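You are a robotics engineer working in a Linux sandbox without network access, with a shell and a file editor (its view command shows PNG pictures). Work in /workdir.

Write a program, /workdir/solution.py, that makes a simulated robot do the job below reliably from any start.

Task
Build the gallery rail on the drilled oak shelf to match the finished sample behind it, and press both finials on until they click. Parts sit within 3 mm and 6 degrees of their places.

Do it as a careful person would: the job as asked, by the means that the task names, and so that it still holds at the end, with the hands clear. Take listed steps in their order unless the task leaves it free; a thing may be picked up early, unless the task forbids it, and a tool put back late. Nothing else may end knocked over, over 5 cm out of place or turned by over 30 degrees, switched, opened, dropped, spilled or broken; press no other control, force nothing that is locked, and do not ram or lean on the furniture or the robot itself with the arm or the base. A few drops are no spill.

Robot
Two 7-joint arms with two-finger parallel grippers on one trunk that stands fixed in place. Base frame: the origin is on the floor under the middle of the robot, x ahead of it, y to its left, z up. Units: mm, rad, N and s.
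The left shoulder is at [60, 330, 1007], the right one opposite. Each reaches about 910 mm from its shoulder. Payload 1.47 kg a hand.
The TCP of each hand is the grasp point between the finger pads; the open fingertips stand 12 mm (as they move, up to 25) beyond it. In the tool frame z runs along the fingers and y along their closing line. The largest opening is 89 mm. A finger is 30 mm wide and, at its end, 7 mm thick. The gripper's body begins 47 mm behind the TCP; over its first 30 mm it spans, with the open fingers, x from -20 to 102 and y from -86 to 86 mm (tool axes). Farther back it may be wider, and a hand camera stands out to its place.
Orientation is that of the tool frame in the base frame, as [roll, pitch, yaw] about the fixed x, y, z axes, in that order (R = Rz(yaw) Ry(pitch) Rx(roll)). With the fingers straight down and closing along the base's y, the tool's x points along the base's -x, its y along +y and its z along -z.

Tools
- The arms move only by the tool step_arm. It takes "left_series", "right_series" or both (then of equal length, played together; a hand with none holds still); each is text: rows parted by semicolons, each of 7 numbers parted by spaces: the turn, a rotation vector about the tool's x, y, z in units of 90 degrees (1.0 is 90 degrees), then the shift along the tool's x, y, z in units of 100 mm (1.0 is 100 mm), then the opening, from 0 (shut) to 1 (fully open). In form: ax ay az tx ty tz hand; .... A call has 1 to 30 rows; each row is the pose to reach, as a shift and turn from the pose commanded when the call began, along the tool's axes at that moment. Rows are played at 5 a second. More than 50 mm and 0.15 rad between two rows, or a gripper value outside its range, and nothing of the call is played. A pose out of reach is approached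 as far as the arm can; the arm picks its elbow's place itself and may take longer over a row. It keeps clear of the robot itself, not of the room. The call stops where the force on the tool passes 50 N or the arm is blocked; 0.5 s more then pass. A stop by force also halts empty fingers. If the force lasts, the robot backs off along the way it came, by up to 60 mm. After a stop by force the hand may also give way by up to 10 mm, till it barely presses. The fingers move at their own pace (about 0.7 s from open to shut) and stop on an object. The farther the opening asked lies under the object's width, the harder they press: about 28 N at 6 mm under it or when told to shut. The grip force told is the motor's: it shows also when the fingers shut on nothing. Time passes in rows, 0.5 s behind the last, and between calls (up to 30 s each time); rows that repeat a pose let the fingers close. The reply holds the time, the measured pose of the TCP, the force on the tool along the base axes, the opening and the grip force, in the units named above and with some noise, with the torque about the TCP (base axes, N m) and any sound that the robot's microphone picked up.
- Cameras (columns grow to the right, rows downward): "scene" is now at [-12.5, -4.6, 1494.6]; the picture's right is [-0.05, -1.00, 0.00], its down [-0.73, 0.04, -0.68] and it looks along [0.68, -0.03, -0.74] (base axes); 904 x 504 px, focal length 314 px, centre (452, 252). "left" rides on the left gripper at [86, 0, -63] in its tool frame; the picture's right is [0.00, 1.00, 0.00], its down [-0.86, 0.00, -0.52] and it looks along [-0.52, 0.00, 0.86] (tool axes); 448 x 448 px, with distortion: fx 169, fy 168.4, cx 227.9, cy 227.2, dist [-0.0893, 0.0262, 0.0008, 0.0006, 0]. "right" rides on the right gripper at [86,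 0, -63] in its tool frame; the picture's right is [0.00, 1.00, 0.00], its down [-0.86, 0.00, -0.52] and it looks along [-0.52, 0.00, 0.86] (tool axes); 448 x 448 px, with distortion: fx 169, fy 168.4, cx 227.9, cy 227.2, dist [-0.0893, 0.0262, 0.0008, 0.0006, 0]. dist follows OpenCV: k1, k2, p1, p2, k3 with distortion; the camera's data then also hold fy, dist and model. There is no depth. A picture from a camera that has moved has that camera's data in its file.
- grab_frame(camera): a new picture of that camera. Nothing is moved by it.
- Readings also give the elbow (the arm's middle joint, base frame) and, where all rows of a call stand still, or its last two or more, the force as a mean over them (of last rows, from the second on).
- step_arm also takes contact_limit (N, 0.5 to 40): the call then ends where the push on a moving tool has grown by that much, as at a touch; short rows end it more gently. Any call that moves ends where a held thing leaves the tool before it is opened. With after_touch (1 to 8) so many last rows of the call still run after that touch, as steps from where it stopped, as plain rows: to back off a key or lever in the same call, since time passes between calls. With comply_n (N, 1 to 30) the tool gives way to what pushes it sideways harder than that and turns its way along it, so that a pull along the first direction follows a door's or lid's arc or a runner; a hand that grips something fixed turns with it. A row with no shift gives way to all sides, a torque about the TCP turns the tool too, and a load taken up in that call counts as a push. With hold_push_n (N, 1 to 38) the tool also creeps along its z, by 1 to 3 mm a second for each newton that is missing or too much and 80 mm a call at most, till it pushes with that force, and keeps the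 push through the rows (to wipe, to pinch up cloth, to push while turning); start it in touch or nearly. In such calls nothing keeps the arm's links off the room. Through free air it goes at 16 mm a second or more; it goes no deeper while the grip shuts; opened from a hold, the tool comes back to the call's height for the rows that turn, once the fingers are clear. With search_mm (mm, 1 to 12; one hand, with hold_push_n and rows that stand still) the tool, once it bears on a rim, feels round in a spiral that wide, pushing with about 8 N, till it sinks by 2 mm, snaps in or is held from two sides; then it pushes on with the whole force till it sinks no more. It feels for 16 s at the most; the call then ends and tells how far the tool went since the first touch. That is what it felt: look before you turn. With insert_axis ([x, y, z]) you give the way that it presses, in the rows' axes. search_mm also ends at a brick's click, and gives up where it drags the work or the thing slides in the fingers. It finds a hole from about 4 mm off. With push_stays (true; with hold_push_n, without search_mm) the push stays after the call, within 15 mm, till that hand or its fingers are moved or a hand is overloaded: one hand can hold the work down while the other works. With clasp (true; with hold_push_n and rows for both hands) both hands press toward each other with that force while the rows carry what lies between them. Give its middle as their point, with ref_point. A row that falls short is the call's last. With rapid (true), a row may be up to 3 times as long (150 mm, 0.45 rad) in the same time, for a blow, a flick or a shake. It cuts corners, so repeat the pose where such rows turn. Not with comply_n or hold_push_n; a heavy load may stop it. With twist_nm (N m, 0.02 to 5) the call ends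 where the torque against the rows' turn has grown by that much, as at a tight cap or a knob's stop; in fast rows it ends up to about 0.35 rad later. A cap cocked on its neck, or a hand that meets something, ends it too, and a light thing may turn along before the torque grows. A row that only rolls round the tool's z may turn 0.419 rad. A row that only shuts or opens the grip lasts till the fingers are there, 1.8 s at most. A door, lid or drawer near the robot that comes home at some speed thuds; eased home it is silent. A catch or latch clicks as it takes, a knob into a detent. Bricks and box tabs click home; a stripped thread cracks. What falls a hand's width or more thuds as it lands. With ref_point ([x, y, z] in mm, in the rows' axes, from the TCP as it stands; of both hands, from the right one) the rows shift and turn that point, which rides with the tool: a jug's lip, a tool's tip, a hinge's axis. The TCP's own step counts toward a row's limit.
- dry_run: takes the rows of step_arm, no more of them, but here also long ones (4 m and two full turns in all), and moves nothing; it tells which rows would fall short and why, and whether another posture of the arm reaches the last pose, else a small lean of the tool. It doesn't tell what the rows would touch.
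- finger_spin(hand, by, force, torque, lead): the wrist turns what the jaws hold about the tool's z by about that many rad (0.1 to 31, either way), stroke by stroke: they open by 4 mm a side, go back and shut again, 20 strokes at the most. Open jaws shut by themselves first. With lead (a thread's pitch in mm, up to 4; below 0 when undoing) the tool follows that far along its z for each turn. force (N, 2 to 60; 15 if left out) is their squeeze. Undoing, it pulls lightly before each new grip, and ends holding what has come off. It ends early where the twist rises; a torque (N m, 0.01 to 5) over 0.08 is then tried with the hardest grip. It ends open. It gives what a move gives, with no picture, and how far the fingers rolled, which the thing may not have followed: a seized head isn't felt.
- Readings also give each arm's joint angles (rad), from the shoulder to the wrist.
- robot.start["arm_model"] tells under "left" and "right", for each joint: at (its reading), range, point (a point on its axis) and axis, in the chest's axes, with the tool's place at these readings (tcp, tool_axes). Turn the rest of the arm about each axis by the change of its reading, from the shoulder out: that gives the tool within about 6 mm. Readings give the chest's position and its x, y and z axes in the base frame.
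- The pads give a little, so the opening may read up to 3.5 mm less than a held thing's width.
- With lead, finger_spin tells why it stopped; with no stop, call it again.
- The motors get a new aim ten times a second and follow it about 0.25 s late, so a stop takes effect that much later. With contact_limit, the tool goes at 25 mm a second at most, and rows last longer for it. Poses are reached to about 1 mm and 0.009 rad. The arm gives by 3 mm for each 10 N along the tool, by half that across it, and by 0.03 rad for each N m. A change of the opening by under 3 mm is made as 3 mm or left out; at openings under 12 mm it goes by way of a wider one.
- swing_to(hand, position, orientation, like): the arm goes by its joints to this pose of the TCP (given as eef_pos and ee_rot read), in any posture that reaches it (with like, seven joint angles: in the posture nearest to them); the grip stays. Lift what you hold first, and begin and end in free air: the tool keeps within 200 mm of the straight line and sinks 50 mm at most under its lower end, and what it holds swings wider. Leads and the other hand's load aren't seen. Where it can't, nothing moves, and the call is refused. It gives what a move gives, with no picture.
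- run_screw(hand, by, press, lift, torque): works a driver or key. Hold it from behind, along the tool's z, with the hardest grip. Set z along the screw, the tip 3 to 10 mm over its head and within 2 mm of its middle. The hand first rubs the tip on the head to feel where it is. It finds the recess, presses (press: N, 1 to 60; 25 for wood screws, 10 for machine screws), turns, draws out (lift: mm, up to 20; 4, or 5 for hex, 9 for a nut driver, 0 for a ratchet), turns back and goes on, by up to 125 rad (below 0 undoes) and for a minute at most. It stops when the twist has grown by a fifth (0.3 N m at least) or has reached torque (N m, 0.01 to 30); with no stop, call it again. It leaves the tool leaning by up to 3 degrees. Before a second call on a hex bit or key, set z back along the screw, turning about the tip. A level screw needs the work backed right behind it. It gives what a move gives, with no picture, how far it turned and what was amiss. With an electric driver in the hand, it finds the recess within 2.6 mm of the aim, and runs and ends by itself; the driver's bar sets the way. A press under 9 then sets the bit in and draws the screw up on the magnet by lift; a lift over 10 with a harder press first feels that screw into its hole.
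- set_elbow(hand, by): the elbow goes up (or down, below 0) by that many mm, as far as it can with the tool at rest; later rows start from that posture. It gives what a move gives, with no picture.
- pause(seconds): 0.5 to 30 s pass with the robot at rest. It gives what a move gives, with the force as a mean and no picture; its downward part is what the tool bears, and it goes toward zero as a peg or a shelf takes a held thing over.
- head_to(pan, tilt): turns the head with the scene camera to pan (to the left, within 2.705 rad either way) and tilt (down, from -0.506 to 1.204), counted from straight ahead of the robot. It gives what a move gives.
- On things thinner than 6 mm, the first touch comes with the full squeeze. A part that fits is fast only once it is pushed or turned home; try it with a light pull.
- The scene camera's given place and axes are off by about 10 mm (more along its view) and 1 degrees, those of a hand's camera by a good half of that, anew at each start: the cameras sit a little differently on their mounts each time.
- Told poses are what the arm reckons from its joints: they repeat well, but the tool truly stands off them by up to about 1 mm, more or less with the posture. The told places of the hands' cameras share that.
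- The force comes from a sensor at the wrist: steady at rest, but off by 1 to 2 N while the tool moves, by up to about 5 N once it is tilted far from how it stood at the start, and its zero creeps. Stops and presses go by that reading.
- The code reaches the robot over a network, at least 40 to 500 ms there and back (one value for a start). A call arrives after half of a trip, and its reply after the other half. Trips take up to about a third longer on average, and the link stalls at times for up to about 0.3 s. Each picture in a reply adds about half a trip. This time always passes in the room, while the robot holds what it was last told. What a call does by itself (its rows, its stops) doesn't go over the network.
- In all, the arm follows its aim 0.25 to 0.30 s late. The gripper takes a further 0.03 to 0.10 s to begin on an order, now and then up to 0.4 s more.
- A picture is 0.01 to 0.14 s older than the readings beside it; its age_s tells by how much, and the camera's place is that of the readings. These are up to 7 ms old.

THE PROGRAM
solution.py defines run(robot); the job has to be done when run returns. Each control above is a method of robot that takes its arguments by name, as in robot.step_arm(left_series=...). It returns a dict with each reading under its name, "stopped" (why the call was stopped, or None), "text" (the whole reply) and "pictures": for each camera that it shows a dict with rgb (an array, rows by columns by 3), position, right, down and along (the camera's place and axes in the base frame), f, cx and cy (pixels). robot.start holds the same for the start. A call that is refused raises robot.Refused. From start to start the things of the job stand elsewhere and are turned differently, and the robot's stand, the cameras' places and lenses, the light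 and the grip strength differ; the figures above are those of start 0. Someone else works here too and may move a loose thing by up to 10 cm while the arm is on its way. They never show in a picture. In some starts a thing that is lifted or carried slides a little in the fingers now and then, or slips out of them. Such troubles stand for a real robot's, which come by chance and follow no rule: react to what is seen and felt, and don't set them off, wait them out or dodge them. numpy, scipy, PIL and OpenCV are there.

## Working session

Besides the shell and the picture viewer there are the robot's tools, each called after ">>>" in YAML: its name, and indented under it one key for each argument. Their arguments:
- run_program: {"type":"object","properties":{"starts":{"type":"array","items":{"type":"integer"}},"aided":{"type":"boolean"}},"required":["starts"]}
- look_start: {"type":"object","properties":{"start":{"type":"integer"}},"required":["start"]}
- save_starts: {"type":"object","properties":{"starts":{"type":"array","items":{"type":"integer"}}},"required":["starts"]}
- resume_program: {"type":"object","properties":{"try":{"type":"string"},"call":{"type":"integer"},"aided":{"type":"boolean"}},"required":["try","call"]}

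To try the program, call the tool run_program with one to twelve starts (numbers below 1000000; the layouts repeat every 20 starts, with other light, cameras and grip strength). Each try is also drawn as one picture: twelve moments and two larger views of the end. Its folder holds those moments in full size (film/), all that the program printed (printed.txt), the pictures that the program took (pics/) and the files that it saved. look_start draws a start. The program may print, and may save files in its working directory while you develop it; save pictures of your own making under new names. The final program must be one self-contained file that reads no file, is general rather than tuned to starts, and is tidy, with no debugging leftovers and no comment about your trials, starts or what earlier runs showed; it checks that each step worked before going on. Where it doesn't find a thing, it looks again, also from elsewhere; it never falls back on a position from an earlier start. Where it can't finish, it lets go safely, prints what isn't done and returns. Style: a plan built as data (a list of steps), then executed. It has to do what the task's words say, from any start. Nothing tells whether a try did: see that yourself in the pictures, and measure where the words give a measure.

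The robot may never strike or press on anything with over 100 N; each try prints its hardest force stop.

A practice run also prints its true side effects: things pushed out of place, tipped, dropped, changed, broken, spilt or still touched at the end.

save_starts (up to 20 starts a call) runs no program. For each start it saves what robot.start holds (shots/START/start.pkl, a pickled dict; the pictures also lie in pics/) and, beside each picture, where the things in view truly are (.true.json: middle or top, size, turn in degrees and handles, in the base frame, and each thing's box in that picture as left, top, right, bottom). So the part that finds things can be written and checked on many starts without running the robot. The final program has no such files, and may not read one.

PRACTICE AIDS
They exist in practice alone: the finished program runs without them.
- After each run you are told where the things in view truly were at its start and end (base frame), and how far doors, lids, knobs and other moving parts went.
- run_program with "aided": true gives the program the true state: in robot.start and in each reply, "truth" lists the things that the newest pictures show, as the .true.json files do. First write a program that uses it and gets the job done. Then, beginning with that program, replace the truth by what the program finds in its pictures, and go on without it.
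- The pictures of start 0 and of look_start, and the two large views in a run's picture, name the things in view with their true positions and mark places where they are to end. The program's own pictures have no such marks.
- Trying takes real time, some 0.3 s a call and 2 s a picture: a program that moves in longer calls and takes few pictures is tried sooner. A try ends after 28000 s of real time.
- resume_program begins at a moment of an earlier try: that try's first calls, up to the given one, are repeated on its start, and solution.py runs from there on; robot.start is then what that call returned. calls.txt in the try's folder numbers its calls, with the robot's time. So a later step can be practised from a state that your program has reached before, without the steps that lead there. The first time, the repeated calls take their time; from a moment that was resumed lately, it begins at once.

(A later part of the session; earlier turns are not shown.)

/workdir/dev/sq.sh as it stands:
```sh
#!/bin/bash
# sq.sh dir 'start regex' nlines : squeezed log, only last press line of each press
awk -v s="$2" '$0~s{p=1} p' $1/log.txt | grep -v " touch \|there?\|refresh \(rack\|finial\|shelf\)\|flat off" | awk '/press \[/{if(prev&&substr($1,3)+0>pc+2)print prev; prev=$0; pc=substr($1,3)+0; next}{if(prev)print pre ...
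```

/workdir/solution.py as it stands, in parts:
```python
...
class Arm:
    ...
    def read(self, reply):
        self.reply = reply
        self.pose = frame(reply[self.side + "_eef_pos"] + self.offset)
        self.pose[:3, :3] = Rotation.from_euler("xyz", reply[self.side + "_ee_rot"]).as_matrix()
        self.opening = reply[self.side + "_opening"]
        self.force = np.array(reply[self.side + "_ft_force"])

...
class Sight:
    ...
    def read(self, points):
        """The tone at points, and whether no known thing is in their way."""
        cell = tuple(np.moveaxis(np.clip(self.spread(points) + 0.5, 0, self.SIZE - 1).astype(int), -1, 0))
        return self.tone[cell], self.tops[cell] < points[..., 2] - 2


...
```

```bash
cd /workdir; sed -n 520,960p solution.py
```

```text
        self.rgb = rgb * np.float32(80 / np.median(grey[:, 1]) / np.median(grey / grey[:, 1:2], axis=0))
        self.wood = self.rgb[..., 0] - self.rgb[..., 2]

    @property
    def camera(self):
        return self.tool @ self.arm.mount

    def project(self, points):
        """Pixels of points that are given in the camera's frame."""
        x, y = np.moveaxis(np.clip(points[..., :2] / np.maximum(points[..., 2:], 1e-3), -2.5, 2.5), -1, 0)
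        k1, k2, p1, p2, k3 = self.lens["dist"]
        r2 = x * x + y * y
        radial = 1 + r2 * (k1 + r2 * (k2 + r2 * k3))
        column = self.lens["f"] * (x * radial + 2 * p1 * x * y + p2 * (r2 + 2 * x * x)) + self.lens["cx"]
        row = self.lens["fy"] * (y * radial + 2 * p2 * x * y + p1 * (r2 + 2 * y * y)) + self.lens["cy"]
        return np.stack([column, row], axis=-1)

    def pixels(self, points):
        return self.project(place(inv(self.camera), points))

    def shows(self, points, margin=2.0):
        """Which points lie in the picture and clear of the hand."""
        pixels = self.pixels(points)
        inside = ((pixels > 4) & (pixels < np.array(self.wood.shape[::-1]) - 5)).all(axis=-1)
        return inside & ~crosses(self.arm.mount[:3, 3], place(inv(self.tool), points), self.hand, margin)


def sample(image, pixels):
    return cv2.remap(image, np.float32(pixels), None, cv2.INTER_CUBIC, borderMode=cv2.BORDER_REPLICATE)


Marks = namedtuple("Marks", "view points pixels normals offsets clear")


def find_edges(view, thing, pose, others, span):
    """Looks across the expected outline, span pixels to either side, for where the wood ends."""
    eye = view.camera[:3, 3]
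    local, tangents, in_hole = thing.kind.outline(place(inv(pose), eye[None])[0], pose[2, :3])
    points = place(pose, local)
    keep = view.shows(points)
    for other in others:
        back = inv(other.pose)
        keep &= ~crosses(place(back, eye[None])[0], place(back, points), other.kind.boxes, 2.0,
                         np.where(in_hole, 1.0 if other.kind.round else 0.97, np.inf))
    if keep.sum() < 4:
        return None
    pixels = view.pixels(points[keep])
    normals = unit(view.pixels(place(pose, (local + 0.3 * tangents)[keep])) - pixels) @ [[0, 1], [-1, 0]]
    steps = np.arange(-span - 2, span + 2.1, 0.5)
    profiles = sample(view.wood, pixels[:, None] + steps[:, None] * normals[:, None])
    drops, steps = profiles[:, :-4] - profiles[:, 4:], steps[2:-2]
    best = 2 + np.argmax((drops * (1 - 0.4 * (steps / span) ** 2))[:, 2:-2], axis=1)
    around = best[:, None] + np.arange(-2, 3)
    peak = np.take_along_axis(drops, around, axis=1)
    slope, curve = peak @ [-2, -1, 0, 1, 2] / 10, peak @ [-2, 1, 2, 1, -2] / 7
    shift = slope / np.maximum(curve, 1e-3)
    clear = (peak[:, 2] > 7) & (abs(shift) < 1.2)
    return Marks(view, local[keep], pixels, normals, steps[best] + 0.5 * np.clip(shift, -1, 1), clear)


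def fit(thing, views, others, spread, pivot=None, spans=(8, 4, 2, 2), mount_spread=None):
    """The pose at which a thing's outline meets the edges in the views, and the share of the outline that does.

    spread tells how far it may shift and turn about the pivot; with mount_spread the camera's seat is fitted too.
    """
    pivot = frame(thing.middle) if pivot is None else pivot
    arm, start, seat = views[0].arm, inv(pivot) @ thing.pose, views[0].arm.mount
    guess, share = np.zeros(7 if mount_spread is None else 13), 0.0

    def apply(values):
        if mount_spread is not None:
            arm.mount = seat @ nudge(values[7:] * mount_spread)
        return pivot @ nudge(values[1:7] * spread) @ start

    def misses(values):
        pose, swell = apply(values), 0.3 * values[0]
        return np.concatenate([
            (dot(m.view.pixels(place(pose, m.points)) - m.pixels, m.normals)[:, 0] + swell - m.offsets)
            for m in marks])

    for span in spans:
        marks = [find_edges(view, thing, apply(guess), others, span) for view in views]
        marks = [m for m in marks if m]
        if not marks:
            break
        clear, tolerance = np.concatenate([m.clear for m in marks]), span / 4

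        def residuals(values):
            error = misses(values)[clear] / tolerance
            return np.r_[np.sign(error) * np.sqrt(np.log1p(error ** 2)), values]

        guess = least_squares(residuals, guess, max_nfev=15, xtol=1e-4, ftol=1e-4).x
        share = np.sum(clear * np.exp(-misses(guess) ** 2 / 2)) / max(len(clear), 25)
    return apply(guess), share


LOOSE = np.array([10, 10, 1.0, 0.1, 0.1, 20])
ASLANT = np.array([10, 10, 1.0, 0.3, 0.3, 10])
UNMOVED = np.array([1.2, 1.2, 1.0, 0.3, 0.3, 0.15])
AREA, CELL = np.array([[496, -640], [900, 640]]), 2.0
CHART_SHAPE = tuple(np.int32((AREA[1] - AREA[0]) / CELL))


def best_fit(kind, poses, views, others, spread, **options):
    """Of several guesses at a thing's pose, the one that fits best."""
    fits = [fit(Thing(kind, pose), views, others, spread, **options) for pose in poses]
    return max(fits, key=lambda found: found[1])


def plan_view(views, height):
    """The work area from straight above, as colours; each spot comes from the views that look down on it most."""
    x, y = np.meshgrid(*(np.arange(low, high, CELL) for low, high in AREA.T), indexing="ij")
    points = np.stack([x, y, np.full_like(x, height)], axis=-1).reshape(-1, 3)
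    total, weights = 0.0, 1e-12
    for view in views:
        steep = -unit(points - view.camera[:3, 3])[:, 2:]
        weight = (view.shows(points, 4.0)[:, None] * steep ** 24).reshape(*x.shape, 1)
        total = total + weight * sample(view.rgb, view.pixels(points).reshape(*x.shape, 2))
        weights = weights + weight
    return np.float32(total / weights)


def woodiness(rgb):
    return np.clip(((rgb[..., 0] - rgb[..., 2]) / (rgb[..., 0] + rgb[..., 2] + 10) - 0.06) / 0.08, 0, 1)


def redness(rgb):
    """About 0 for oak and for grey, 0.03 and more for the dark wood."""
    return rgb @ np.float32([1, -2, 1]) / (rgb.sum(axis=-1) + 40)


def to_cells(points):
    return (points[..., :2] - AREA[0]) / CELL


def look_up(chart, points):
    cells = np.clip(to_cells(points) + 0.5, 0, np.subtract(CHART_SHAPE, 1)).astype(int)
    return chart[cells[..., 0], cells[..., 1]]


def paint(chart, cells, value, margin):
    """Fills the hull of some cells, and a margin of cells round it."""
    hull = cv2.convexHull(np.int32(np.round(np.clip(cells[:, ::-1], -5000, 5000))))
    cv2.fillConvexPoly(chart, hull, value)
    cv2.polylines(chart, [hull], True, value, int(2 * margin) + 1)


def blank(chart, thing, margin):
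    """Wipes a thing off a chart of the work area."""
    paint(chart, to_cells(thing.corners), 0, margin / CELL)


def match(chart, length, width):
    """Where on the chart a patch of this size stands out best: score, middle and direction."""
    size = int((np.hypot(length, width) / 2 + 14) / CELL)
    x, y = np.meshgrid(*[np.arange(-size, size + 1) * CELL] * 2, indexing="ij")
    found = []
    for yaw in np.arange(0, 180, 3 if length > 100 else 15):
        turned = (x + 1j * y) * np.exp(-1j * np.radians(yaw))
        outside = np.maximum(abs(turned.real) - length / 2, abs(turned.imag) - width / 2)
        inner, ring = (outside < -2) & (outside > -30), (outside > 3) & (outside < 11)
        scores = cv2.filter2D(chart, -1, np.float32(inner / inner.sum() - ring / ring.sum()),
                              borderType=cv2.BORDER_CONSTANT)
        cell = np.unravel_index(np.argmax(scores), scores.shape)
        found.append((scores[cell], AREA[0] + CELL * np.array(cell), yaw))
    return max(found, key=lambda entry: entry[0])


# ---------------------------------------------------------------- searching for a part that may lie anywhere

UNSEEN = 0.3


def relief_of(things, table):
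    """A chart of the heights of some things."""
    chart = np.full(CHART_SHAPE, table, np.float32)
    solids = [place(thing.pose, corners(box)) for thing in things for box in thing.kind.boxes]
    for solid in sorted(solids, key=lambda solid: solid[:, 2].max()):
        paint(chart, to_cells(solid), float(solid[:, 2].max()), 0)
    return chart


def poses_of(spots):
    """The poses of spots given as x, y, z, yaw and slope."""
    poses = np.tile(np.eye(4), (len(spots), 1, 1))
    poses[:, :3, :3] = Rotation.from_euler("ZY", spots[:, 3:] * [1, -1], degrees=True).as_matrix()
    poses[:, :3, 3] = spots[:, :3]
    return poses


class Sight:
    """A view as a camera looking straight down would have it, with the tops of the known things that it shows.

    The edges and holes of known things of like colour could pass for a missing part, so they count as hidden.
    """
    SIZE, FOCUS = 480, 200.0

    def __init__(self, view, dark, things):
        self.eye = view.camera[:3, 3]
        slopes = (np.moveaxis(np.indices((self.SIZE, self.SIZE)), 0, -1) - self.SIZE / 2) / self.FOCUS
        points = self.eye + 300 * np.dstack([slopes, -np.ones(slopes.shape[:2])])
        rgb = sample(view.rgb, view.pixels(points))
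        if dark:
            self.tone = np.maximum(cv2.GaussianBlur(redness(rgb), (0, 0), 1.3), -0.01) / 0.025
        else:
            self.tone = np.log(np.maximum(rgb[..., 0] - rgb[..., 2], 18) + 10) / 0.13
        self.tops = np.zeros_like(self.tone)
        for thing in sorted(things, key=lambda thing: thing.corners[:, 2].max()):
            top, shape = thing.corners[:, 2].max(), self.spread(thing.corners)
            if dark and not thing.kind.dark:
                paint(self.tops, shape, top - 8, 0)
                continue
            paint(self.tops, shape, top if thing.pegged else np.inf, 2)
            if thing.kind not in PARTS:
                face = thing.kind.corners[1::2] - (3, 3, 0) * np.sign(thing.kind.corners[1::2])
                paint(self.tops, self.spread(place(thing.pose, face)), top, 0)
                for hole in place(thing.pose, thing.kind.holes):
                    paint(self.tops, self.spread(hole[None]), np.inf, 4)
        shown = view.shows(points[::4, ::4].reshape(-1, 3), 4.0).reshape(self.SIZE // 4, -1)
        self.tops[~ndimage.binary_erosion(shown).repeat(4, axis=0).repeat(4, axis=1)] = np.inf

    def spread(self, points):
        return (points[..., :2] - self.eye[:2]) * (self.FOCUS / (self.eye[2] - points[..., 2:])) + self.SIZE / 2

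    def read(self, points):
        """The tone at points, and whether no known thing is in their way."""
        cell = tuple(np.moveaxis(np.clip(self.spread(points) + 0.5, 0, self.SIZE - 1).astype(int), -1, 0))
        return self.tone[cell], self.tops[cell] < points[..., 2] - 2


class Search:
    """Tries out where a part of some kind may lie, on the table or on the known things."""

    def __init__(self, kind, views, things, table):
        self.kind, self.sights = kind, [Sight(view, kind.dark, things) for view in views]
        low = [thing for thing in things if thing.corners[:, 2].max() < table + 45]
        self.reliefs = [relief_of(low, table)] + [relief_of(things, table)] * (not kind.round)
        self.length = np.ptp(place(kind.beds[-1], kind.corners)[:, 0])

    def keel(self, bed):
        """Points along the part's underside."""
        solid = place(bed, self.kind.skin)
        stations = np.arange(solid[:, 0].min() + 2, solid[:, 0].max(), 5)
        return np.array([(x, 0, solid[abs(solid[:, 0] - x) < 5.1, 2].min()) for x in stations])

    def rest(self, spots, keel, relief):
        """The spots with the height and slope at which the part comes to rest there."""
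        need = look_up(relief, place(poses_of(spots * [1, 1, 0, 1, 0]), keel)) - keel[:, 2]
        slopes = np.array([0, -2, 2, -4, 4, -7, 7, -10, 10, -14, 14, -19, 19, -25, 25, -32, 32])
        heights = np.stack([(need - np.tan(np.radians(slope)) * keel[:, 0]).max(axis=1) for slope in slopes], axis=1)
        best = np.argmin(heights + 0.05 * abs(slopes), axis=1)
        return np.c_[spots[:, :2], heights[np.arange(len(spots)), best], spots[:, 3], slopes[best]]

    def evidence(self, poses, bed, count=200):
        """How well the views show the part's outline at each of a stack of places for its bed; 1 is best."""
        points, tangents, in_hole = self.kind.outline(place(inv(bed), 2000 * UP[None])[0], bed[2, :3])
        every = len(points) // count + 1
        points, in_hole = place(bed, points[::every]), in_hole[::every]
        outward = unit(np.cross(tangents[::every] @ bed[:3, :3].T, UP))
        pairs = np.float32(np.vstack([points - 3 * outward, points + 2 * outward]))
        lines = np.array([sight.eye - poses[:, :3, 3] for sight in self.sights])
        weights = (lines[..., 2] / dot(lines, lines)[..., 0]) ** 4
        weights /= weights.max(axis=0)
        total, seen = np.full((2, len(poses), len(points)), 0.05) * [[[UNSEEN]], [[1]]]
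        for sight, weight in zip(self.sights, weights):
            near = weight > 0.15
            tone, clear = sight.read(place(np.float32(poses[near]), pairs))
            clear = clear.reshape(-1, 2, len(points)).all(axis=1) * weight[near, None]
            total[near] += clear * np.clip(tone[:, :len(points)] - tone[:, len(points):], -0.5, 1)
            seen[near] += clear
        each = total / seen
        flanks = [each[:, ~in_hole & (side * outward[:, 1] > 0.5)].mean(axis=1) for side in (-1, 1)]
        return (np.minimum(*flanks) + each.mean(axis=1)) / 2

    def sweep(self, cells, bed):
        """The best spots among all directions at some cells, and their scores."""
        keel, found = self.keel(bed), []
        turn = 360 if self.kind is POST else 180
        for yaw in np.arange(0, turn, min(600 / self.length, 30)):
            along = cells @ [np.cos(np.radians(yaw)), np.sin(np.radians(yaw))]
            some = cells if self.kind.round else cells[along % (self.length / 8) < 4.5]
            spots = np.c_[some, np.zeros((len(some), 3)) + (0, yaw, 0)]
            for relief in self.reliefs:
                spots = self.rest(spots, keel, relief)
                found.append(np.c_[spots, self.evidence(poses_of(spots), bed, 36)])
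        found = np.vstack(found)
        return found[np.argsort(-found[:, 5])[:3000], :5]

    def hone(self, spot, bed, shift=4.0):
        """The best spot near a given one, and its score. A long part may also lean on something unknown."""
        keel, chance = self.keel(bed), np.random.default_rng(0)
        spread = np.array([1, 1, 1, 150 / self.length, 150 / self.length])
        slide = np.array([np.cos(np.radians(spot[3])), np.sin(np.radians(spot[3])), 0, 0, 0]) * self.length / 60
        spots, every = spot[None], 1 if self.kind is FINIAL else 2
        for size in shift * 0.7 ** np.arange(7):
            steps = chance.normal(size=(400, 5)) * spread + chance.normal(size=(400, 1)) * slide
            spots = np.vstack([spots, spots[np.arange(400) % len(spots)] + size * steps])
            spots[:, 4] = np.clip(spots[:, 4], -38, 38)
            resting = self.rest(spots, keel, self.reliefs[0])
            spots[::every] = resting[::every]
            under = place(poses_of(spots), keel)
            spots[:, 2] += np.maximum(0, (look_up(self.reliefs[0], under) - under[..., 2]).max(axis=1))
            scores = self.evidence(poses_of(spots), bed, 100) - 0.05 * np.tanh((spots[:, 2] - resting[:, 2]) / 4)
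            spots = spots[np.argsort(-scores)[:15]].repeat(2, axis=0)
        return scores.max(), spots[0]

    def leads(self, cells, count):
        """The likeliest spots, best first."""
        spots, found = self.sweep(cells, self.kind.beds[0]), []
        while len(spots) and len(found) < 3 * count:
            found.append(max((self.hone(spots[0], bed) for bed in self.kind.beds[:2]), key=lambda lead: lead[0]))
            spots = spots[norm(spots[:, :2] - spots[0, :2], axis=1) > self.length / 4]
        found.sort(key=lambda lead: -lead[0])
        return [(score, spot) for i, (score, spot) in enumerate(found)
                if all(norm(spot[:2] - other[:2]) > 12 for _, other in found[:i])][:count]


# ---------------------------------------------------------------- grips

Grip = namedtuple("Grip", "local cost width gap")
SPINS = np.array([frame(yaw=yaw) for yaw in range(0, 360, 10)])
OPEN_BY, TIPPED = 16.0, 22.0


def pad_grip(width, point, lean, depth, aside=0.0, yaw=0.0, roll=0.0):
    """The tool's pose on a part that has the point on the pads, depth behind their tips."""
    return tool(point, yaw, lean, roll) @ frame((-aside, 0, depth - fingertip(width)))


def low_grip(width, along, lean, yaw=0.0):
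    """A grip on a low part, with the pads' lowest corner just above its foot."""
    tilt, side = np.radians(max(abs(lean), 1)), np.copysign(1, lean)
    inward = min(15 * np.cos(tilt), 11 / np.tan(2 * tilt))
    return frame((along, 0, 2.0), yaw) @ pad_grip(width, (-side * inward, 0, 0), lean, 0, -15 * side)


def stations(kind):
    return (-30, -10, 10, 30, 50) if kind is SHORT_RAIL else range(-144, 145, 36)


def fine_grips(kind, upright):
    """The ways to hold a well measured part so that it can be put in its place, each with its drawback."""
    width = kind.width
    if kind is FINIAL and upright:
        ways = [(low_grip(width, 0, lean), ((lean - 10) / 35) ** 2) for lean in (0, 10, 20, 28, 35, 42)]
    elif kind is FINIAL:
        ways = [(pad_grip(width, (0, 0, 13), 82, 5.5, -2.5), 0.0)]
    elif kind in PEGS and upright:
        point = (0, 0, 33 if kind is SPINDLE else 24)
        ways = [(pad_grip(width, point, lean, 0), ((lean - 12) / 30) ** 2) for lean in (5, 12, 20, 27, 34, 41, 48)]
    elif kind in PEGS:
        ways = [(pad_grip(width, (0, 0, 42), lean, 3.5, 9), 1.0) for lean in (68, 76)]
    else:
        choices = [(x, yaw, lean, (x / 120) ** 2 + ((lean - 10) / 45) ** 2)
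                   for x in stations(kind) for yaw in (0, 180) for lean in (-30, -15, 0, 15, 25, 35, 45)]
        ways = [(low_grip(width, x, lean, yaw), cost) for x, yaw, lean, cost in choices]
        ways += [(pad_grip(width, (x, 0, 7), lean, 10, 0, yaw, roll), cost + 5) for x, yaw, lean, cost in choices
                 for roll in (-35, 35) if kind is LONG_RAIL and abs(lean) < 30]
    return [Grip(local, cost, width, width + OPEN_BY) for local, cost in ways]


def rough_grips(kind, bed):
    """The ways to get hold of a part at all, wherever it lies: across it, askew or, a peg, by its ends."""
    length, width, _ = np.ptp(place(bed, kind.corners), axis=0)
    if kind is FINIAL:
        askew = 2 * (length > width + 1) * abs(RING[::2, 1])
        ways = [(low_grip(width, 0, lean, yaw), (lean / 45) ** 2 + cost, width, length)
                for yaw, cost in zip(range(0, 360, 30), askew) for lean in (0, 20, 35, 50)]
    else:
        places, skews = ((-28, -18, 0, 18, 28), (0, -20, 20, -35, 35)) if kind.round else (stations(kind), (0,))
        ways = [(low_grip(width, x, lean, yaw + skew), (3 * x / length) ** 2 + (lean / 45) ** 2 + abs(skew) / 25,
                 width, width / np.cos(np.radians(skew)) + 30 * np.tan(np.radians(abs(skew))))
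                for x, lean, yaw, skew in itertools.product(places, (-30, -15, 0, 15, 30, 45), (0, 180), skews)]
    if kind in PEGS:
        ways += [(frame((0, y, 0)) @ low_grip(length, 0, lean, yaw), 2 + (lean / 45) ** 2, length, length)
                 for y in (-11, 0, 11) for lean in (0, 20) for yaw in (-90, 90)]
    return [Grip(inv(bed) @ local, cost + squeeze, held, min(span + spare, FULL_GAP))
            for local, cost, held, span in ways for spare, squeeze in ((OPEN_BY, 0.0), (OPEN_BY / 2, 1.0))]


def pushing_grips(thing, ahead):
    """The ways to set the shut fingertips just behind a part, to push it along the x axis of a pose under it."""
    ways, solid = [], place(inv(ahead), thing.corners)
    fingers = np.vstack([lattice(box, 4) for box in hand_boxes(0)[[0, 1, 4, 5]]])
    for yaw, lean, roll in itertools.product(range(0, 360, 90), (-20, 0, 20, 35, 45, 60), (-35, -20, 0, 20, 35)):
        points = place(tool(0, yaw, lean, roll), fingers)
        lift = 4.5 - points[:, 2].min()
        tips = points[points[:, 2] + lift < solid[:, 2].max() + 4]
        for side in np.linspace(-1, 1, 7):
            aside = side * (13 if yaw % 180 else 7) - tips[:, 1].mean()
            pose = tool((solid[:, 0].min() - 4 - tips[:, 0].max(), aside, lift), yaw, lean, roll)
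            ways.append(Grip(inv(thing.pose) @ ahead @ pose, norm([lean / 40, roll / 30, side * 0.7]) ** 2, 0, 0))
    return ways


def passing_grips(rail, sign, yaw):
    """The grips of giver and taker for a quarter turn of a rail, and the bed that it then has."""
    def across(bed, along):
        width = np.ptp(place(bed, rail.kind.corners)[:, 1])
        local = inv(bed) @ low_grip(width, along * np.cos(np.radians(yaw)), 0, yaw)
        return Grip(local, 0.0, width, width + OPEN_BY)

    give = across(rail.bed, -28)
    turned = max(rail.kind.beds, key=lambda bed: sign * bed[2, :3] @ give.local[:3, 1])
    return give, across(turned, 28), turned


def tipped(thing):
    """A finial leaning on the rim of its foot, from where it rights itself."""
    return Thing(thing.kind, thing.pose @ frame((0, 0, thing.kind.radius * np.sin(np.radians(TIPPED))), 0, -TIPPED))


def readings(thing):
    """A lying spindle has its top at whichever end suits."""
    if thing.kind is not SPINDLE or thing.upright:
        return [thing]
    return [thing, Thing(SPINDLE, frame(thing.middle, 180) @ frame(-thing.middle) @ thing.pose)]


def standings(thing):
    """The poses that count as the same: a round part on its foot may be turned any way."""
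    if not (thing.kind.round and thing.upright) or thing.rough:
        return thing.pose[None]
    origin = frame(thing.pose[:3, 3])
    return origin @ SPINS @ inv(origin) @ thing.pose


# ---------------------------------------------------------------- the bench: what is where

TABLE_GUESS, TABLE_END, CLUTTER_HEIGHT = 740.0, 210.0, 110.0
TRACE, FAINT, HUNCH, SURE = 0.38, 0.45, 0.62, 0.85


class Bench:
    """Finds the parts and keeps track of them."""

    def __init__(self, robot):
        self.arms = [Arm(robot, "left"), Arm(robot, "right")]
        self.things, self.shelf, self.rack = [], None, None
        self.table, self.clutter = TABLE_GUESS, np.zeros(CHART_SHAPE, bool)
        self.failed_grips, self.used_spots = [], []
```

```bash
cd /workdir; cat > dev/unused.py <<'EOF'
import ast,re,collections
src=open('/workdir/solution.py').read()
t=ast.parse(src)
names=collections.Counter()
for n in ast.walk(t):
    if isinstance(n,ast.Name) and isinstance(n.ctx,ast.Load): names[n.id]+=1
    if isinstance(n,ast.Attribute) and isinstance(n.ctx,ast.Load): names[n.attr]+=1
defs=[]
for n in ast.walk(t):
    if isinstance(n,(ast.FunctionDef,ast.ClassDef)): defs.append((n.name,n.lineno))
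    if isinstance(n,ast.Attribute) and isinstance(n.ctx,ast.Store): defs.append((n.attr,n.lineno))
    if isinstance(n,(ast.Import,ast.ImportFrom)):
        for a in n.names: defs.append(((a.asname or a.name),n.lineno))
for n in t.body:
    if isinstance(n,ast.Assign):
        for m in ast.walk(n):
            if isinstance(m,ast.Name) and isinstance(m.ctx,ast.Store): defs.append((m.id,m.lineno))
for d,l in defs:
    if names[d]==0 and not d.startswith('__'): print('unused',d,l)
import builtins
glob={d for d,l in defs}|set(dir(builtins))
def fn(f,outer):
    st={m.id for m in ast.walk(f) if isinstance(m,ast.Name) and isinstance(m.ctx,ast.Store)}
    args={a.arg for m in ast.walk(f) if isinstance(m,ast.arguments) for a in m.args+m.kwonlyargs+([m.vararg] if m.vararg else [])+([m.kwarg] if m.kwarg else [])}
    ex={m.name for m in ast.walk(f) if isinstance(m,ast.ExceptHandler) and m.name}
    ld={m.id for m in ast.walk(f) if isinstance(m,ast.Name) and isinstance(m.ctx,ast.Load)}
    for s in st|args:
        if s not in ld and s not in('_','self'): print('local unused',f.name,s,f.lineno)
    for s in ld:
        if s not in st|args|ex|glob: print('UNDEFINED',f.name,s,f.lineno)
for n in t.body:
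    if isinstance(n,ast.FunctionDef): fn(n,set())
    if isinstance(n,ast.ClassDef):
        for m in n.body:
            if isinstance(m,ast.FunctionDef): fn(m,set())
EOF
python dev/unused.py; grep -n 'truth\|open(\|print(' solution.py; dev/sq.sh runs/044_start470 'proud|trouble|Trouble' 20 200
```

```text
unused run 1910
local unused outline up 137
local unused find_again score 1873
1735:                print(f"Mishap: {trouble}.")
1916:        print(f"The gallery rail is not finished: {error}.")
1919:        print(f"Not done: {step.text}.")
[c651 v133 t1293] TROUBLE the long rail stands proud
[c675 v142 t1337] ===== lay the long rail 2.03 right [788.67 56.24 814.4 ] [82.67 44.91 -0.05] grip [-115.14 -0. 30.35] 36.00 -> [788.67 56.24 814.4 ] [82.67 44.91 -0.05]
[c677 v143 t1349] refresh long rail [-1.62 3.02 1.4 -0.03 0. -0.87] 0.64
[c682 v143 t1357] gripped 19.90 [0.4 1.3 -0.8] [-0.48 -0.45 -0.06 -0. 0.21 -0.24]
[c685 v144 t1362] in hand [2.52 -0.62 -1.57 -0. -0.94 0.04] 0.72 at [608.61 -17.25 760.19]
[c690 v145 t1372] put [0. 0.] from [0.22 0.03 20.46 -0.25 0.05 0.08]
[c692 v145 t1377] put at [0.05 -0.55 8.73 -0.08 -0.24 0.07] 19.90
[c695 v145 t1382] put at [0.28 -1.27 8.38 -0.17 -0.07 0.16] 19.90
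[c698 v145 t1386] put at [1.35 -0.53 8.52 -0.16 -0.18 0.16] 19.90
[c701 v145 t1390] put at [-0.03 0.8 8.52 -0.16 -0.18 0.16] 19.90
[c704 v145 t1395] put at [-0.35 -0.97 8.4 -0.16 -0.12 0.1 ] 19.90
[c707 v145 t1399] put at [-0.31 -1.15 8.3 -0.16 -0.12 0.16] 19.90
[c710 v145 t1404] put at [0.95 -0.39 8.74 -0.16 -0.24 0.16] 19.90
[c713 v145 t1408] put at [-0.73 0.2 8.63 -0.16 -0.24 0.16] 19.90
[c718 v145 t1414] put [2. 0.] from [0.46 -1.69 20.85 -0.05 0.05 0.11]
[c720 v145 t1420] put at [1.01 -2.43 8.95 -0.16 -0.3 0.04] 19.90
[c723 v145 t1424] put at [1.23 -3.39 8.63 -0.16 -0.24 0.1 ] 19.90
[c726 v145 t1429] put at [1.88 -2.1 5.52 -0.09 0.16 0.07] 19.90
[c729 v145 t1434] put at [2.7 -3. 5.89 -0.17 -0.07 0.04] 19.90
[c732 v145 t1438] put at [1.79 -4.11 5.25 -0.17 0.05 0.1 ] 19.90
```

```bash
cd /workdir; sed -n 960,1440p solution.py
```

```text
        self.failed_grips, self.used_spots = [], []

    @property
    def resting(self):
        return [thing for thing in self.things if not isinstance(thing.carrier, Arm)]

    @property
    def floor(self):
        """The height that an empty hand keeps above on its way."""
        return max([self.table + 90] + [thing.corners[:, 2].max() for thing in self.resting]) + 14

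    def relief(self):
        """The chart of heights that a loaded hand keeps above on its way."""
        chart = np.maximum(relief_of(self.resting, self.table), self.table + CLUTTER_HEIGHT * self.clutter)
        return ndimage.maximum_filter(chart, 13) + 12

    @property
    def open_table(self):
        """The chart of where parts can lie: off the clutter, and short of the table's end beyond the rack."""
        return ~self.clutter & (np.arange(*AREA[:, 1], CELL) < self.rack.middle[1] + TABLE_END)

    def others(self, thing):
        return [other for other in self.things if other is not thing]

    def use(self, arm):
        for other in self.arms:
            if other is not arm:
                other.park(self.floor)

    def look_from(self, arm, position, yaw=None, lean=20):
        self.use(arm)
        position = np.array(position, float)
        pose = arm.eye(position, arm.bearing(position) if yaw is None else yaw, lean)
        arm.travel(pose, min(self.floor, pose[2, 3]), FULL_GAP)
        return arm.look()

    def overview(self, arm, shift=0.0):
        return [self.look_from(arm, (640 + shift, arm.sign * y + shift, self.table + 300)) for y in (400, 130)]

    @staticmethod
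    def nearest(views, point, count=1):
        """The views of one camera that show a point best."""
        views = sorted(views, key=lambda view: norm(view.camera[:3, 3] - point) + 1e3 * ~view.shows(point[None])[0])
        return [view for view in views if view.arm is views[0].arm][:count]

    # ------------------------------------------------------------ the first look

    def survey(self):
        """Finds the shelf, fits each camera's seat on it, then finds the rack and all parts."""
        for arm in self.arms:
            arm.park(self.floor)
        views = [view for arm in self.arms for view in self.calibrate(arm)]
        for shift in (40, -40, None):
            if self.find_rack(views):
                break
            if shift is None:
                raise Trouble("the rack was not found")
            views = [view for arm in self.arms for view in self.overview(arm, shift)]
        self.map_clutter(views, 50)
        self.find_missing(views)
        self.map_clutter(views, 10)

    def calibrate(self, arm):
        for shift in (0, 40, -40):
            views = self.overview(arm, shift)
            level = self.table + SHELF_HEIGHT
            _, middle, yaw = match(woodiness(plan_view(views, level)), 160, 400)
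            guesses = [frame((*middle, level), yaw + turn) for turn in (0, 180)]
            pose, share = best_fit(SHELF, guesses, views[1:], [], np.array([20, 20, 20, 1, 1, 5]), spans=(16, 8, 4, 2))
            if share > 0.8:
                break
        else:
            raise Trouble("the shelf was not found")
        shelf, side = Thing(SHELF, frame((*pose[:2, 3], level), heading(pose[:, 0]))), arm.sign
        close = [self.look_from(arm, shelf.pose[:3, 3] + (x, side * y, z), side * yaw, lean)
                 for x, y, z, yaw, lean in ((-70, 20, 210, -20, 20), (-30, 60, 190, 65, 15),
                                            (0, 80, 170, -15, -12), (-50, 90, 210, -95, 42))]
        shelf.local, share = fit(shelf, views[1:] + close, [], np.array([10, 10, 10, 0.2, 0.2, 5]),
                                 spans=(16, 8, 4, 2, 2), mount_spread=np.array([8, 8, 15, 1, 1, 1]))
        if share < 0.7:
            raise Trouble(f"the {arm.side} camera could not be fitted to the shelf")
        if self.shelf is None:
            self.shelf, self.table = shelf, shelf.pose[2, 3] - SHELF_HEIGHT
            self.things.append(shelf)
        else:
            arm.offset = self.shelf.pose[:3, 3] - shelf.pose[:3, 3]
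            arm.aim = frame(arm.offset) @ arm.aim
            arm.read(arm.reply)
            for view in views:
                view.tool = frame(arm.offset) @ view.tool
        return views

    def find_rack(self, views):
        """Finds the rack, and tells the dark posts in it from the spindles."""
        chart = woodiness(plan_view(views, self.table + RACK_HEIGHT))
        blank(chart, self.shelf, 7)
        _, middle, yaw = match(chart, 84, 200)
        self.rack = Thing(RACK, frame((*middle, self.table + RACK_HEIGHT), yaw))
        pegs = [Thing(POST, frame(hole), self.rack) for hole in RACK_HOLES]
        view, = self.nearest(views, self.rack.middle)
        self.rack.local, share = fit(self.rack, [view], pegs, LOOSE)
        if share < 0.6:
            return False
        light = [sample(view.rgb, view.pixels(place(peg.pose, np.outer((38, 42, 46), UP)))[None])[..., 0].mean()
                 for peg in pegs]
        for index in np.argsort(light)[PARTS[POST]:]:
            pegs[index].kind = SPINDLE
        self.things += [self.rack] + pegs
        return True

    def map_clutter(self, views, least):
        """Charts whatever is at least so wide and is neither table, mat nor a known thing."""
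        rgb = plan_view(views, self.table)
        clutter = np.uint8((woodiness(rgb) > 0.8) | (rgb[..., 1] > 1.6 * np.median(rgb[..., 1])))
        for thing in self.things:
            blank(clutter, thing, 35)
        self.clutter = cv2.morphologyEx(clutter, cv2.MORPH_OPEN, np.ones([int(least / CELL)] * 2, np.uint8)) > 0

    def room(self, points, ignore=None):
        """How far points on the table lie from anything that is not bare table."""
        bare = np.uint8(self.open_table)
        for thing in self.others(ignore):
            blank(bare, thing, 0)
        return look_up(ndimage.distance_transform_edt(np.pad(bare[1:-1, 1:-1], 1)) * CELL, points)

    # ------------------------------------------------------------ looking again

    def grounded(self, kind, pose):
        return raised(pose, max(0, self.table - place(pose, kind.corners)[:, 2].min()))

    def refresh(self, thing, views):
        """Measures a loose part anew; tells whether it is about where it was believed to be."""
        pose, share = fit(thing, views, self.others(thing), LOOSE)
        found = share > (0.4 if thing.carrier else 0.7)
        if found:
            thing.put(self.grounded(thing.kind, pose), thing.carrier)
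        return found

    def refresh_base(self, base, views, point):
        """The same for shelf or rack, exact at one point: the camera may be a little off in height and tilt.

        A view may show only one edge, so the base is taken to have moved far only if that fits clearly better.
        """
        pivot = frame(point)
        near, far = (fit(base, views, self.others(base), spread, pivot) for spread in (UNMOVED, ASLANT))
        pose, share = far if far[1] > near[1] + 0.04 else near
        step = steps_of(inv(pivot) @ pose @ inv(base.pose) @ pivot)
        if share > 0.4:
            base.local = pivot @ nudge(step * [1, 1, 0, 0, 0, 1]) @ inv(pivot) @ base.pose
        return share > 0.4

    @staticmethod
    def is_there(thing, views):
        """Whether a peg hides the dark dot of its hole, or a finial the pale rail round its pin."""
        rings = [thing.pose[:3, 3] + np.c_[radius * RING[::2], np.zeros(12)] for radius in (1.2, 6.8)]
        colours = [sample(view.rgb, view.pixels(np.array(rings))) for view in views
                   if view.shows(rings[0]).all() and unit(view.camera[:3, 3] - rings[0][0])[2] > 0.6]
        if thing.kind is FINIAL:
            signs = [np.median(redness(outer) / outer[:, 1]) / 0.0002 for _, outer in colours]
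        else:
            signs = [np.median(inner[:, 0]) / np.sort(outer[:, 0])[2] / 0.62 for inner, outer in colours]
        return not signs or np.median(signs) > 1

    def free_holes(self, kind):
        """The spots in the shelf and the rack that no peg is known to stand in."""
        spots = [Thing(kind, frame(hole), base) for base, holes in ((self.shelf, SHELF.holes), (self.rack, RACK_HOLES))
                 for hole in holes]
        return [spot for spot in spots if not any(thing.pegged and same_place(thing, spot) for thing in self.things)]

    def take_stock(self, shift, seats):
        """Looks the whole bench over, forgets the parts that are gone and searches for all that are missing."""
        views = []
        for arm in sorted(self.arms, key=lambda arm: arm.parked):
            spots = [self.shelf.middle + (0, arm.sign * y, 0) for y in (20, 130)]
            spots += [self.rack.middle] if self.rack.middle[1] * arm.sign > 0 else []
            views += [self.look_from(arm, (x + shift / 2, y + shift / 2, self.floor + 112)) for x, y, _ in spots]
            views += self.overview(arm, shift)
        for base in (self.shelf, self.rack):
            self.find_base(base, views)
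        self.things = [thing for thing in self.things if thing.kind not in PARTS or self.confirm(thing, views)]
        self.find_missing(views, seats)

    def confirm(self, thing, views):
        """Whether a part is still where it was believed to be; a loose one is measured anew."""
        near = self.nearest(views, thing.middle, 2)
        if thing.rough or not thing.carrier:
            return not thing.rough and self.refresh(thing, near)
        if thing.kind.round:
            return self.is_there(thing, views if thing.pegged else near)
        return fit(thing, near, self.others(thing), LOOSE)[1] > 0.4

    def find_base(self, base, views):
        """Follows the shelf or the rack to where it now stands."""
        if self.refresh_base(base, self.nearest(views, base.middle, 2), base.middle):
            return
        chart = woodiness(plan_view(views, base.pose[2, 3]))
        blank(chart, self.rack if base is self.shelf else self.shelf, 7)
        _, middle, yaw = match(chart, *np.ptp(base.kind.corners, axis=0)[:2])
        before, turn = base.local, wrap(2 * (yaw - heading(base.pose[:, 0]))) / 2
        base.local = frame((*middle, before[2, 3]), heading(before[:, 0]) + turn)
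        if not self.refresh_base(base, self.nearest(views, base.middle, 2), base.middle):
            base.local = before
            raise Trouble(f"the {base.kind.name} was not found")

    def find_missing(self, views, seats=()):
        """Searches for the parts that are not accounted for, the large ones first."""
        wood = np.max([woodiness(plan_view(views, self.table + height)) for height in (10, 30)], axis=0) > 0.5
        wood &= ndimage.binary_erosion(self.open_table, iterations=8, border_value=1)
        cells = AREA[0] + 2 * CELL * np.argwhere(wood[::2, ::2])
        for kind, count in PARTS.items():
            for _ in range(count - sum(thing.kind is kind for thing in self.things)):
                self.find(kind, views, cells, [seat for seat in seats if seat.kind is kind])

    def find(self, kind, views, cells, seats):
        """Follows up the leads to one part. It may also have dropped into a hole, or onto one of the seats."""
        if kind in PEGS:
            seats = [spot for spot in self.free_holes(kind) if self.is_there(spot, views)]
        elif kind is FINIAL:
            seats = [seat for seat in seats if self.is_there(seat, self.nearest(views, seat.middle, 2))]
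        found = [(HUNCH, Thing(kind, seat.local, seat.carrier, rough=not kind.round)) for seat in seats]
        for lead, spot in Search(kind, views, self.things, self.table).leads(cells, 4):
            if lead > TRACE:
                score, thing = self.examine(kind, spot)
                found += [(score, thing)] if score > FAINT else []
                if score - self.doubt(thing) > SURE:
                    break
        if found:
            self.things.append(max(found, key=lambda lead: lead[0] - self.doubt(lead[1]))[1])

    def doubt(self, thing):
        """Grows with each time that the fingers failed to take something at about that place."""
        return 0.09 * sum(norm(pose[:2, 3] - thing.middle[:2]) < 45 for pose in self.failed_grips)

    def examine(self, kind, spot):
        """Looks at a lead from close by: how sure it is that the part lies there, and the part as measured."""
        arm = min(self.arms, key=lambda arm: norm(arm.shoulder - spot[:3]))
        views = [self.look_from(arm, (*(spot[:2] + 45 * side), self.floor + 112)) for side in RING[4::8]]
        search = Search(kind, views, self.things, self.table)
        (score, spot), bed = max(((search.hone(spot, bed), bed) for bed in kind.beds), key=lambda lead: lead[0][0])
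        thing = Thing(kind, poses_of(spot[None])[0] @ bed, rough=True)
        if spot[2] - self.table < (20 if kind.round else 6) and (kind.round or abs(spot[4]) < 900 / search.length):
            shifts = PITCH * np.arange(-2, 3) if kind is LONG_RAIL else [0]
            turns = [0] if kind is LONG_RAIL else range(0, 360, 45 if kind is FINIAL else 180)
            guesses = [frame((*spot[:2], self.table), spot[3] + turn) @ frame((shift, 0, 0)) @ bed
                       for bed, shift, turn in itertools.product(kind.beds, shifts, turns)]
            pose, share = best_fit(kind, guesses, views, self.things, LOOSE, spans=(6, 3, 2, 2))
            if share > 0.75 and place(pose, kind.corners)[:, 2].min() < self.table + 5:
                return 1.0, Thing(kind, self.grounded(kind, pose))
        return score, thing


# ---------------------------------------------------------------- choosing arm, grip and way

Leg = namedtuple("Leg", "cost arm thing grip start goal spot", defaults=[None] * 6)
HOVER, RELAY_COST = 55.0, 2.0


def cheapest(legs):
    return min(legs, key=lambda leg: leg.cost, default=Leg(np.inf))


class Planner(Bench):
    """Finds the easiest way to move a part. A leg is one move with one grip, from where it is to a spot."""

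    def crowding(self, tools, thing, width, gap):
        """How little room the hand has round a thing at each of a stack of tool poses; infinite if it has none."""
        hand = place(tools, np.vstack([corners(box) for box in (*hand_boxes(gap)[:8], *hand_boxes(width))]))
        clear = hand[..., 2] - self.table
        for plank in (other for other in self.others(thing) if not other.kind.round):
            clear = np.minimum(clear, box_distance(place(inv(plank.pose), hand), plank.kind.boxes))
        free = (clear[:, :128].min(axis=1) > 1.2) & (clear[:, 128:].min(axis=1) > 6)
        cost = np.where(free, 0.0, np.inf)
        solid = np.vstack([place(other.pose, other.kind.skin) for other in self.others(thing)])
        coarse = self.clutter[::4, ::4]
        cells = AREA[0] + CELL * 4 * np.argwhere(coarse & ~ndimage.binary_erosion(coarse))
        unknown = np.vstack([np.c_[cells, np.full(len(cells), self.table + height)] for height in (50, 100, 150)])
        for points, least, wanted in ((solid, 1.5, 8.0), (unknown, -np.inf, 12.0)):
            points = points[box_distance(points[:, :2], [np.percentile(tools[:, :2, 3], (0, 100), axis=0)]) < 170]
            if len(points) and free.any():
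                in_tool = place(np.float32(inv(tools[free])), np.float32(points))
                space = box_distance(in_tool, hand_boxes(gap)).min(axis=1)
                cost[free] += np.where(space < least, np.inf, np.minimum(np.maximum(0, 1 - space / wanted) ** 2, 3))
        return cost

    def access(self, thing, spot, ways):
        """For each arm and grip, how awkward it is to hold the thing at a spot, and the tool's best pose for it."""
        tools = standings(spot)[None] @ np.array([way.local for way in ways])[:, None]
        strain = np.array([np.maximum(arm.strain(tools), arm.strain(raised(tools, HOVER))) for arm in self.arms])
        cost = np.where(strain > 1.5, np.inf, strain + [(arm.posture(tools)[2] / 200) ** 2 for arm in self.arms])
        for size in {(way.width, way.gap) for way in ways}:
            chosen = np.isfinite(cost).any(axis=0) & np.array([[(way.width, way.gap) == size] for way in ways])
            if chosen.any():
                cost[:, chosen] += self.crowding(tools[chosen], thing, *size)
        return cost.min(axis=2), tools[np.arange(len(ways)), cost.argmin(axis=2)]

    def legs(self, thing, starts, ways, ends, only=None):
        """The easiest leg from each start to one of the ends, given as (spot, cost of going on from there)."""
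        ends = [(spot, rest) for spot, rest in ends if rest < np.inf]
        if not (ends and ways):
            return [Leg(np.inf)] * len(starts)
        tips = thing.kind is FINIAL and not starts[0].upright and not ends[0][0].rough
        arrivals = [self.access(thing, tipped(spot) if tips else spot, ways) for spot, _ in ends]
        onward = np.array([cost + rest for (cost, _), (_, rest) in zip(arrivals, ends)]) + [way.cost for way in ways]
        found = []
        for start in starts:
            cost, takes = self.access(thing, start, ways)
            cost[[only not in (None, arm) for arm in self.arms]] = np.inf
            total = cost + self.misgiving(takes) + onward
            end, arm, way = np.unravel_index(np.argmin(total), total.shape)
            grip, spot = ways[way]._replace(local=inv(start.pose) @ takes[arm, way]), ends[end][0]
            goal = Thing(thing.kind, None)
            goal.put(arrivals[end][1][arm, way] @ inv(grip.local), spot.carrier)
            found.append(Leg(total.min(), self.arms[arm], thing, grip, start, goal, spot))
        return found

    def misgiving(self, tools):
        """A cost for the tool poses that are much like one at which a grip failed."""
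        return sum(2.0 * (norm((tools - pose)[..., :3, :] * [25, 25, 25, 1], axis=(-2, -1)) < 12)
                   for pose in self.failed_grips)

    def routes(self, thing, starts, goals, relay=True):
        """The first leg of the easiest way to one of the goals, from each of some spots that the thing may have."""
        ends = [(goal, 0.0) for goal in goals if thing.kind is not FINIAL or starts[0].upright]
        stops = self.stops(thing) if relay else []
        if stops:
            ends += [(stop, RELAY_COST + leg.cost) for stop, leg in zip(stops, self.routes(thing, stops, goals, False))]
        return self.legs(thing, starts, fine_grips(thing.kind, starts[0].upright), ends)

    def stops(self, thing):
        """Where a part can be set down on its way, to be taken anew."""
        kind = thing.kind
        if kind is LONG_RAIL:
            height = PEG_BODY + RAIL_HEIGHT * 0.75
            return [Thing(kind, frame((x, 5, height), 90, 1.1), self.shelf) for x in (0, 30, 55)]
        if kind is FINIAL:
            points = np.array([(x, y, self.table) for x in (540, 590) for y in range(-160, 161, 80)])
            return [Thing(kind, frame(point)) for point in points[self.room(points, thing) > 35]]
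        spots = self.free_holes(kind) if kind in PEGS else [
            Thing(kind, frame((18 * np.cos(np.radians(yaw)) ** 2, y, 0), yaw), self.shelf)
            for y in (-72, 0, 72) for yaw in range(0, 360, 30)]
        return [spot for spot in spots if self.is_free(spot, self.others(thing))]

    @staticmethod
    def is_free(spot, things):
        return all(distance(thing, spot) > 6 for thing in things if thing.kind in PARTS)

    def table_spots(self, thing, bed):
        """Roomy spots on the bare table, left, right and midway, for a part on one of its beds, with their costs."""
        yaws, zones = range(0, 360, 30), np.arange(-450, 451, 25)[:36].reshape(3, -1)
        poses = np.array([[[frame((x, y, self.table), yaw) for x in range(535, 760, 20) for y in zone]
                           for zone in zones] for yaw in yaws]) @ bed
        room = self.room(place(poses, thing.kind.skin[::4]), thing).min(axis=-1)
        way = norm(poses[..., :3, 3] - thing.pose[:3, 3], axis=-1)
        cost = np.where(room > 10, 3 * np.maximum(0, 1 - room / 50) ** 2 + way / 500, np.inf)
        cost += np.maximum(0, poses[..., 0, 3] - 620) / 300
        cost += sum(norm(poses[..., :3, 3] - spot.pose[:3, 3], axis=-1) < 60 for spot in self.used_spots)
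        return [(Thing(thing.kind, row[np.argmin(costs)], rough=True), costs.min())
                for row, costs in zip(poses.reshape(-1, *poses.shape[2:]), cost.reshape(-1, cost.shape[2]))
                if costs.min() < np.inf]

    def table_leg(self, thing, bed, ways, goals, arm=None):
        """The easiest leg onto the bare table, to a spot from where the part can be brought on."""
        ends = self.table_spots(thing, bed)
        spots = [spot for spot, _ in ends]
        if not spots:
            return Leg(np.inf)
        onward = [self.handover(thing, spot)[0] for spot in spots] if spots[0].overturned else \
            self.routes(thing, spots, goals)
        ends = [(spot, cost + min(leg.cost, 15)) for (spot, cost), leg in zip(ends, onward)]
        return self.legs(thing, [Thing(thing.kind, thing.pose, rough=True)], ways, ends, arm)[0]

    def pushes(self, thing, yaw, obstacles, length):
        """The legs that push a part one way by 10, 20 and more mm, as far as part and fingers get through."""
        ahead = frame((thing.pose @ inv(thing.bed))[:3, 3], yaw)
        ways, worst = pushing_grips(thing, ahead), 0.0
        least = {other: min(distance(thing, other), 0) - 2 for other in obstacles}
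        for step in range(0, length + 1, 10):
            spot = Thing(thing.kind, frame(step * ahead[:3, 0]) @ thing.pose, rough=True)
            worst = np.maximum(worst, self.access(thing, spot, ways)[0] + [way.cost for way in ways])
            free = np.isfinite(worst).any(axis=0)
            ways, worst = list(itertools.compress(ways, free)), worst[:, free]
            if not ways or spot.middle[0] < 520 or any(distance(spot, other) < least[other] for other in least):
                return
            arm, way = np.unravel_index(np.argmin(worst), worst.shape)
            if step:
                yield step, Leg(worst.min(), self.arms[arm], thing, ways[way], thing, spot, spot)

    def push_leg(self, thing):
        """The easiest way to push a part out of a tight place, to where the fingers get round it."""
        grips, legs = rough_grips(thing.kind, thing.bed), []
        for yaw in self.directions(thing, 90):
            for step, leg in self.pushes(thing, yaw, self.others(thing), 130):
                cost = self.access(thing, leg.spot, grips)[0] + [grip.cost for grip in grips]
                legs.append(leg._replace(cost=leg.cost + np.sort(cost, axis=None)[3] + step / 100))
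        return cheapest(legs)

    def shove_leg(self, thing):
        """The easiest way to push a part a good bit anywhere, along with any loose parts in its way."""
        fixed = [other for other in self.others(thing) if other.carrier or other.kind not in PARTS]
        return cheapest([leg._replace(cost=leg.cost + 80 / step) for yaw in self.directions(thing, 30)
                         for step, leg in self.pushes(thing, yaw, fixed, 40)])

    def directions(self, thing, spacing):
        """Directions at even angles to a part and to the shelf."""
        return [heading(pose[:, 0]) + turn for pose in (thing.pose @ inv(thing.bed), self.shelf.pose)
                for turn in range(0, 360, spacing)]

    def draw_leg(self, goal):
        """The easiest way to draw the shelf by its far edge, best hooked a little toward its nearer end."""
        shelf, legs = self.shelf, []
        best = -30 * np.sign(shelf.pose[0, 1])
        for y in range(-105, 106, 15):
            ways = pushing_grips(shelf, shelf.pose @ frame((0, y, -17)))
            legs += self.legs(shelf, [shelf], ways, [(goal, ((y - best) / 35) ** 2)])
        return cheapest(legs)

    def handover(self, rail, spot):
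        """How best to take a rail at a spot so that passing it on turns it upward; the taker's grip; the new bed."""
        found = []
        for (index, giver), yaw in itertools.product(enumerate(self.arms), (0, 180)):
            give, take, turned = passing_grips(spot, giver.sign, yaw)
            if turned[2, 2] > spot.bed[2, 2] + 0.5:
                found.append((Leg(self.access(rail, spot, [give])[0][index, 0], giver, rail, give), take, turned))
        return min(found, key=lambda option: option[0].cost)


# ---------------------------------------------------------------- handling

ENTRY = {SPINDLE: 10.0, POST: 10.0, SHORT_RAIL: 24.0, LONG_RAIL: 17.0, FINIAL: 10.0}
PAD = np.array([[-15.0, 0, 25], [15, 0, 25]])
FIRM = np.array([0.6, 0.8, 0.6, 0.3, 0.7, 0.3])
SLACK = np.array([3.0, 0.8, 3.0, 1.0, 2.5, 0.3])
PINNED = SLACK * [1, 1, 0.03, 1, 1, 1]
WIGGLES = [(1, 0), (-1, 1), (-1, -1), (1, -1)]
RETRIES = [np.vstack([(0, 0), ring])
           for ring in (2 * RING[::8], 2 * RING[4::8], 3.6 * RING[::6], 3.6 * RING[3::6], 2 * RING[2::8])]
NEST, ROLLS = 10.0, range(-35, 36, 5)


class Handler(Planner):
    """Takes, carries, puts down and presses."""
    origin = None

    def check_base(self, arm, thing, view):
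        """Measures anew what a thing stands on; if the hand hides too much of it, from further back."""
        base, here = thing.carrier, arm.aim
        if not self.refresh_base(base, [view], thing.middle):
            arm.travel(frame((0, 0, 30) + 90 * arm.inward) @ here, self.relief())
            if not self.refresh_base(base, [arm.look()], thing.middle):
                raise Trouble(f"the {base.kind.name} is not where it was")
            arm.travel(here, self.relief())

    # ------------------------------------------------------------ taking

    def pick(self, arm, thing, grip):
        kind = thing.kind
        self.use(arm)
        away = -(thing.pose @ grip.local)[:3, 2] if thing.rough and kind is FINIAL else UP
        hover = frame(HOVER * away) @ thing.pose @ grip.local
        extra = max(0, arm.shortfall(hover, self.relief(), FULL_GAP))
        arm.travel(raised(hover, extra), self.floor, FULL_GAP)
        view = arm.look()
        if thing.carrier:
            self.check_base(arm, thing, view)
        if not (thing.pegged or thing.rough or self.refresh(thing, [view])):
            self.things.remove(thing)
            raise Trouble(f"the {kind.name} is not where it was")
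        goal = thing.pose @ grip.local
        above = max(thing.corners[:, 2].max() - place(goal, PAD)[:, 2].min(), 0) + (8 if thing.rough else 4)
        arm.follow([arm.aim], grip.gap, rest=2)
        arm.follow([frame(HOVER * away) @ goal, frame((above + 8) * away) @ goal], stride=20)
        arm.settle(frame(above * away) @ goal, PAD.mean(axis=0), 0.6)
        if not self.close_on(arm, goal, away, grip, 7.0 if thing.rough else 3.5):
            self.things.remove(thing)
            self.failed_grips.append(goal)
            raise Trouble(f"the fingers did not get hold of the {kind.name}")
        self.origin = Thing(kind, thing.local, thing.carrier)
        arm.take(thing)
        if thing.rough:
            out = (25 if away is UP else HOVER) * away + 3 * UP
            if not arm.follow([frame(out) @ arm.aim], stride=5, contact_limit=10):
```

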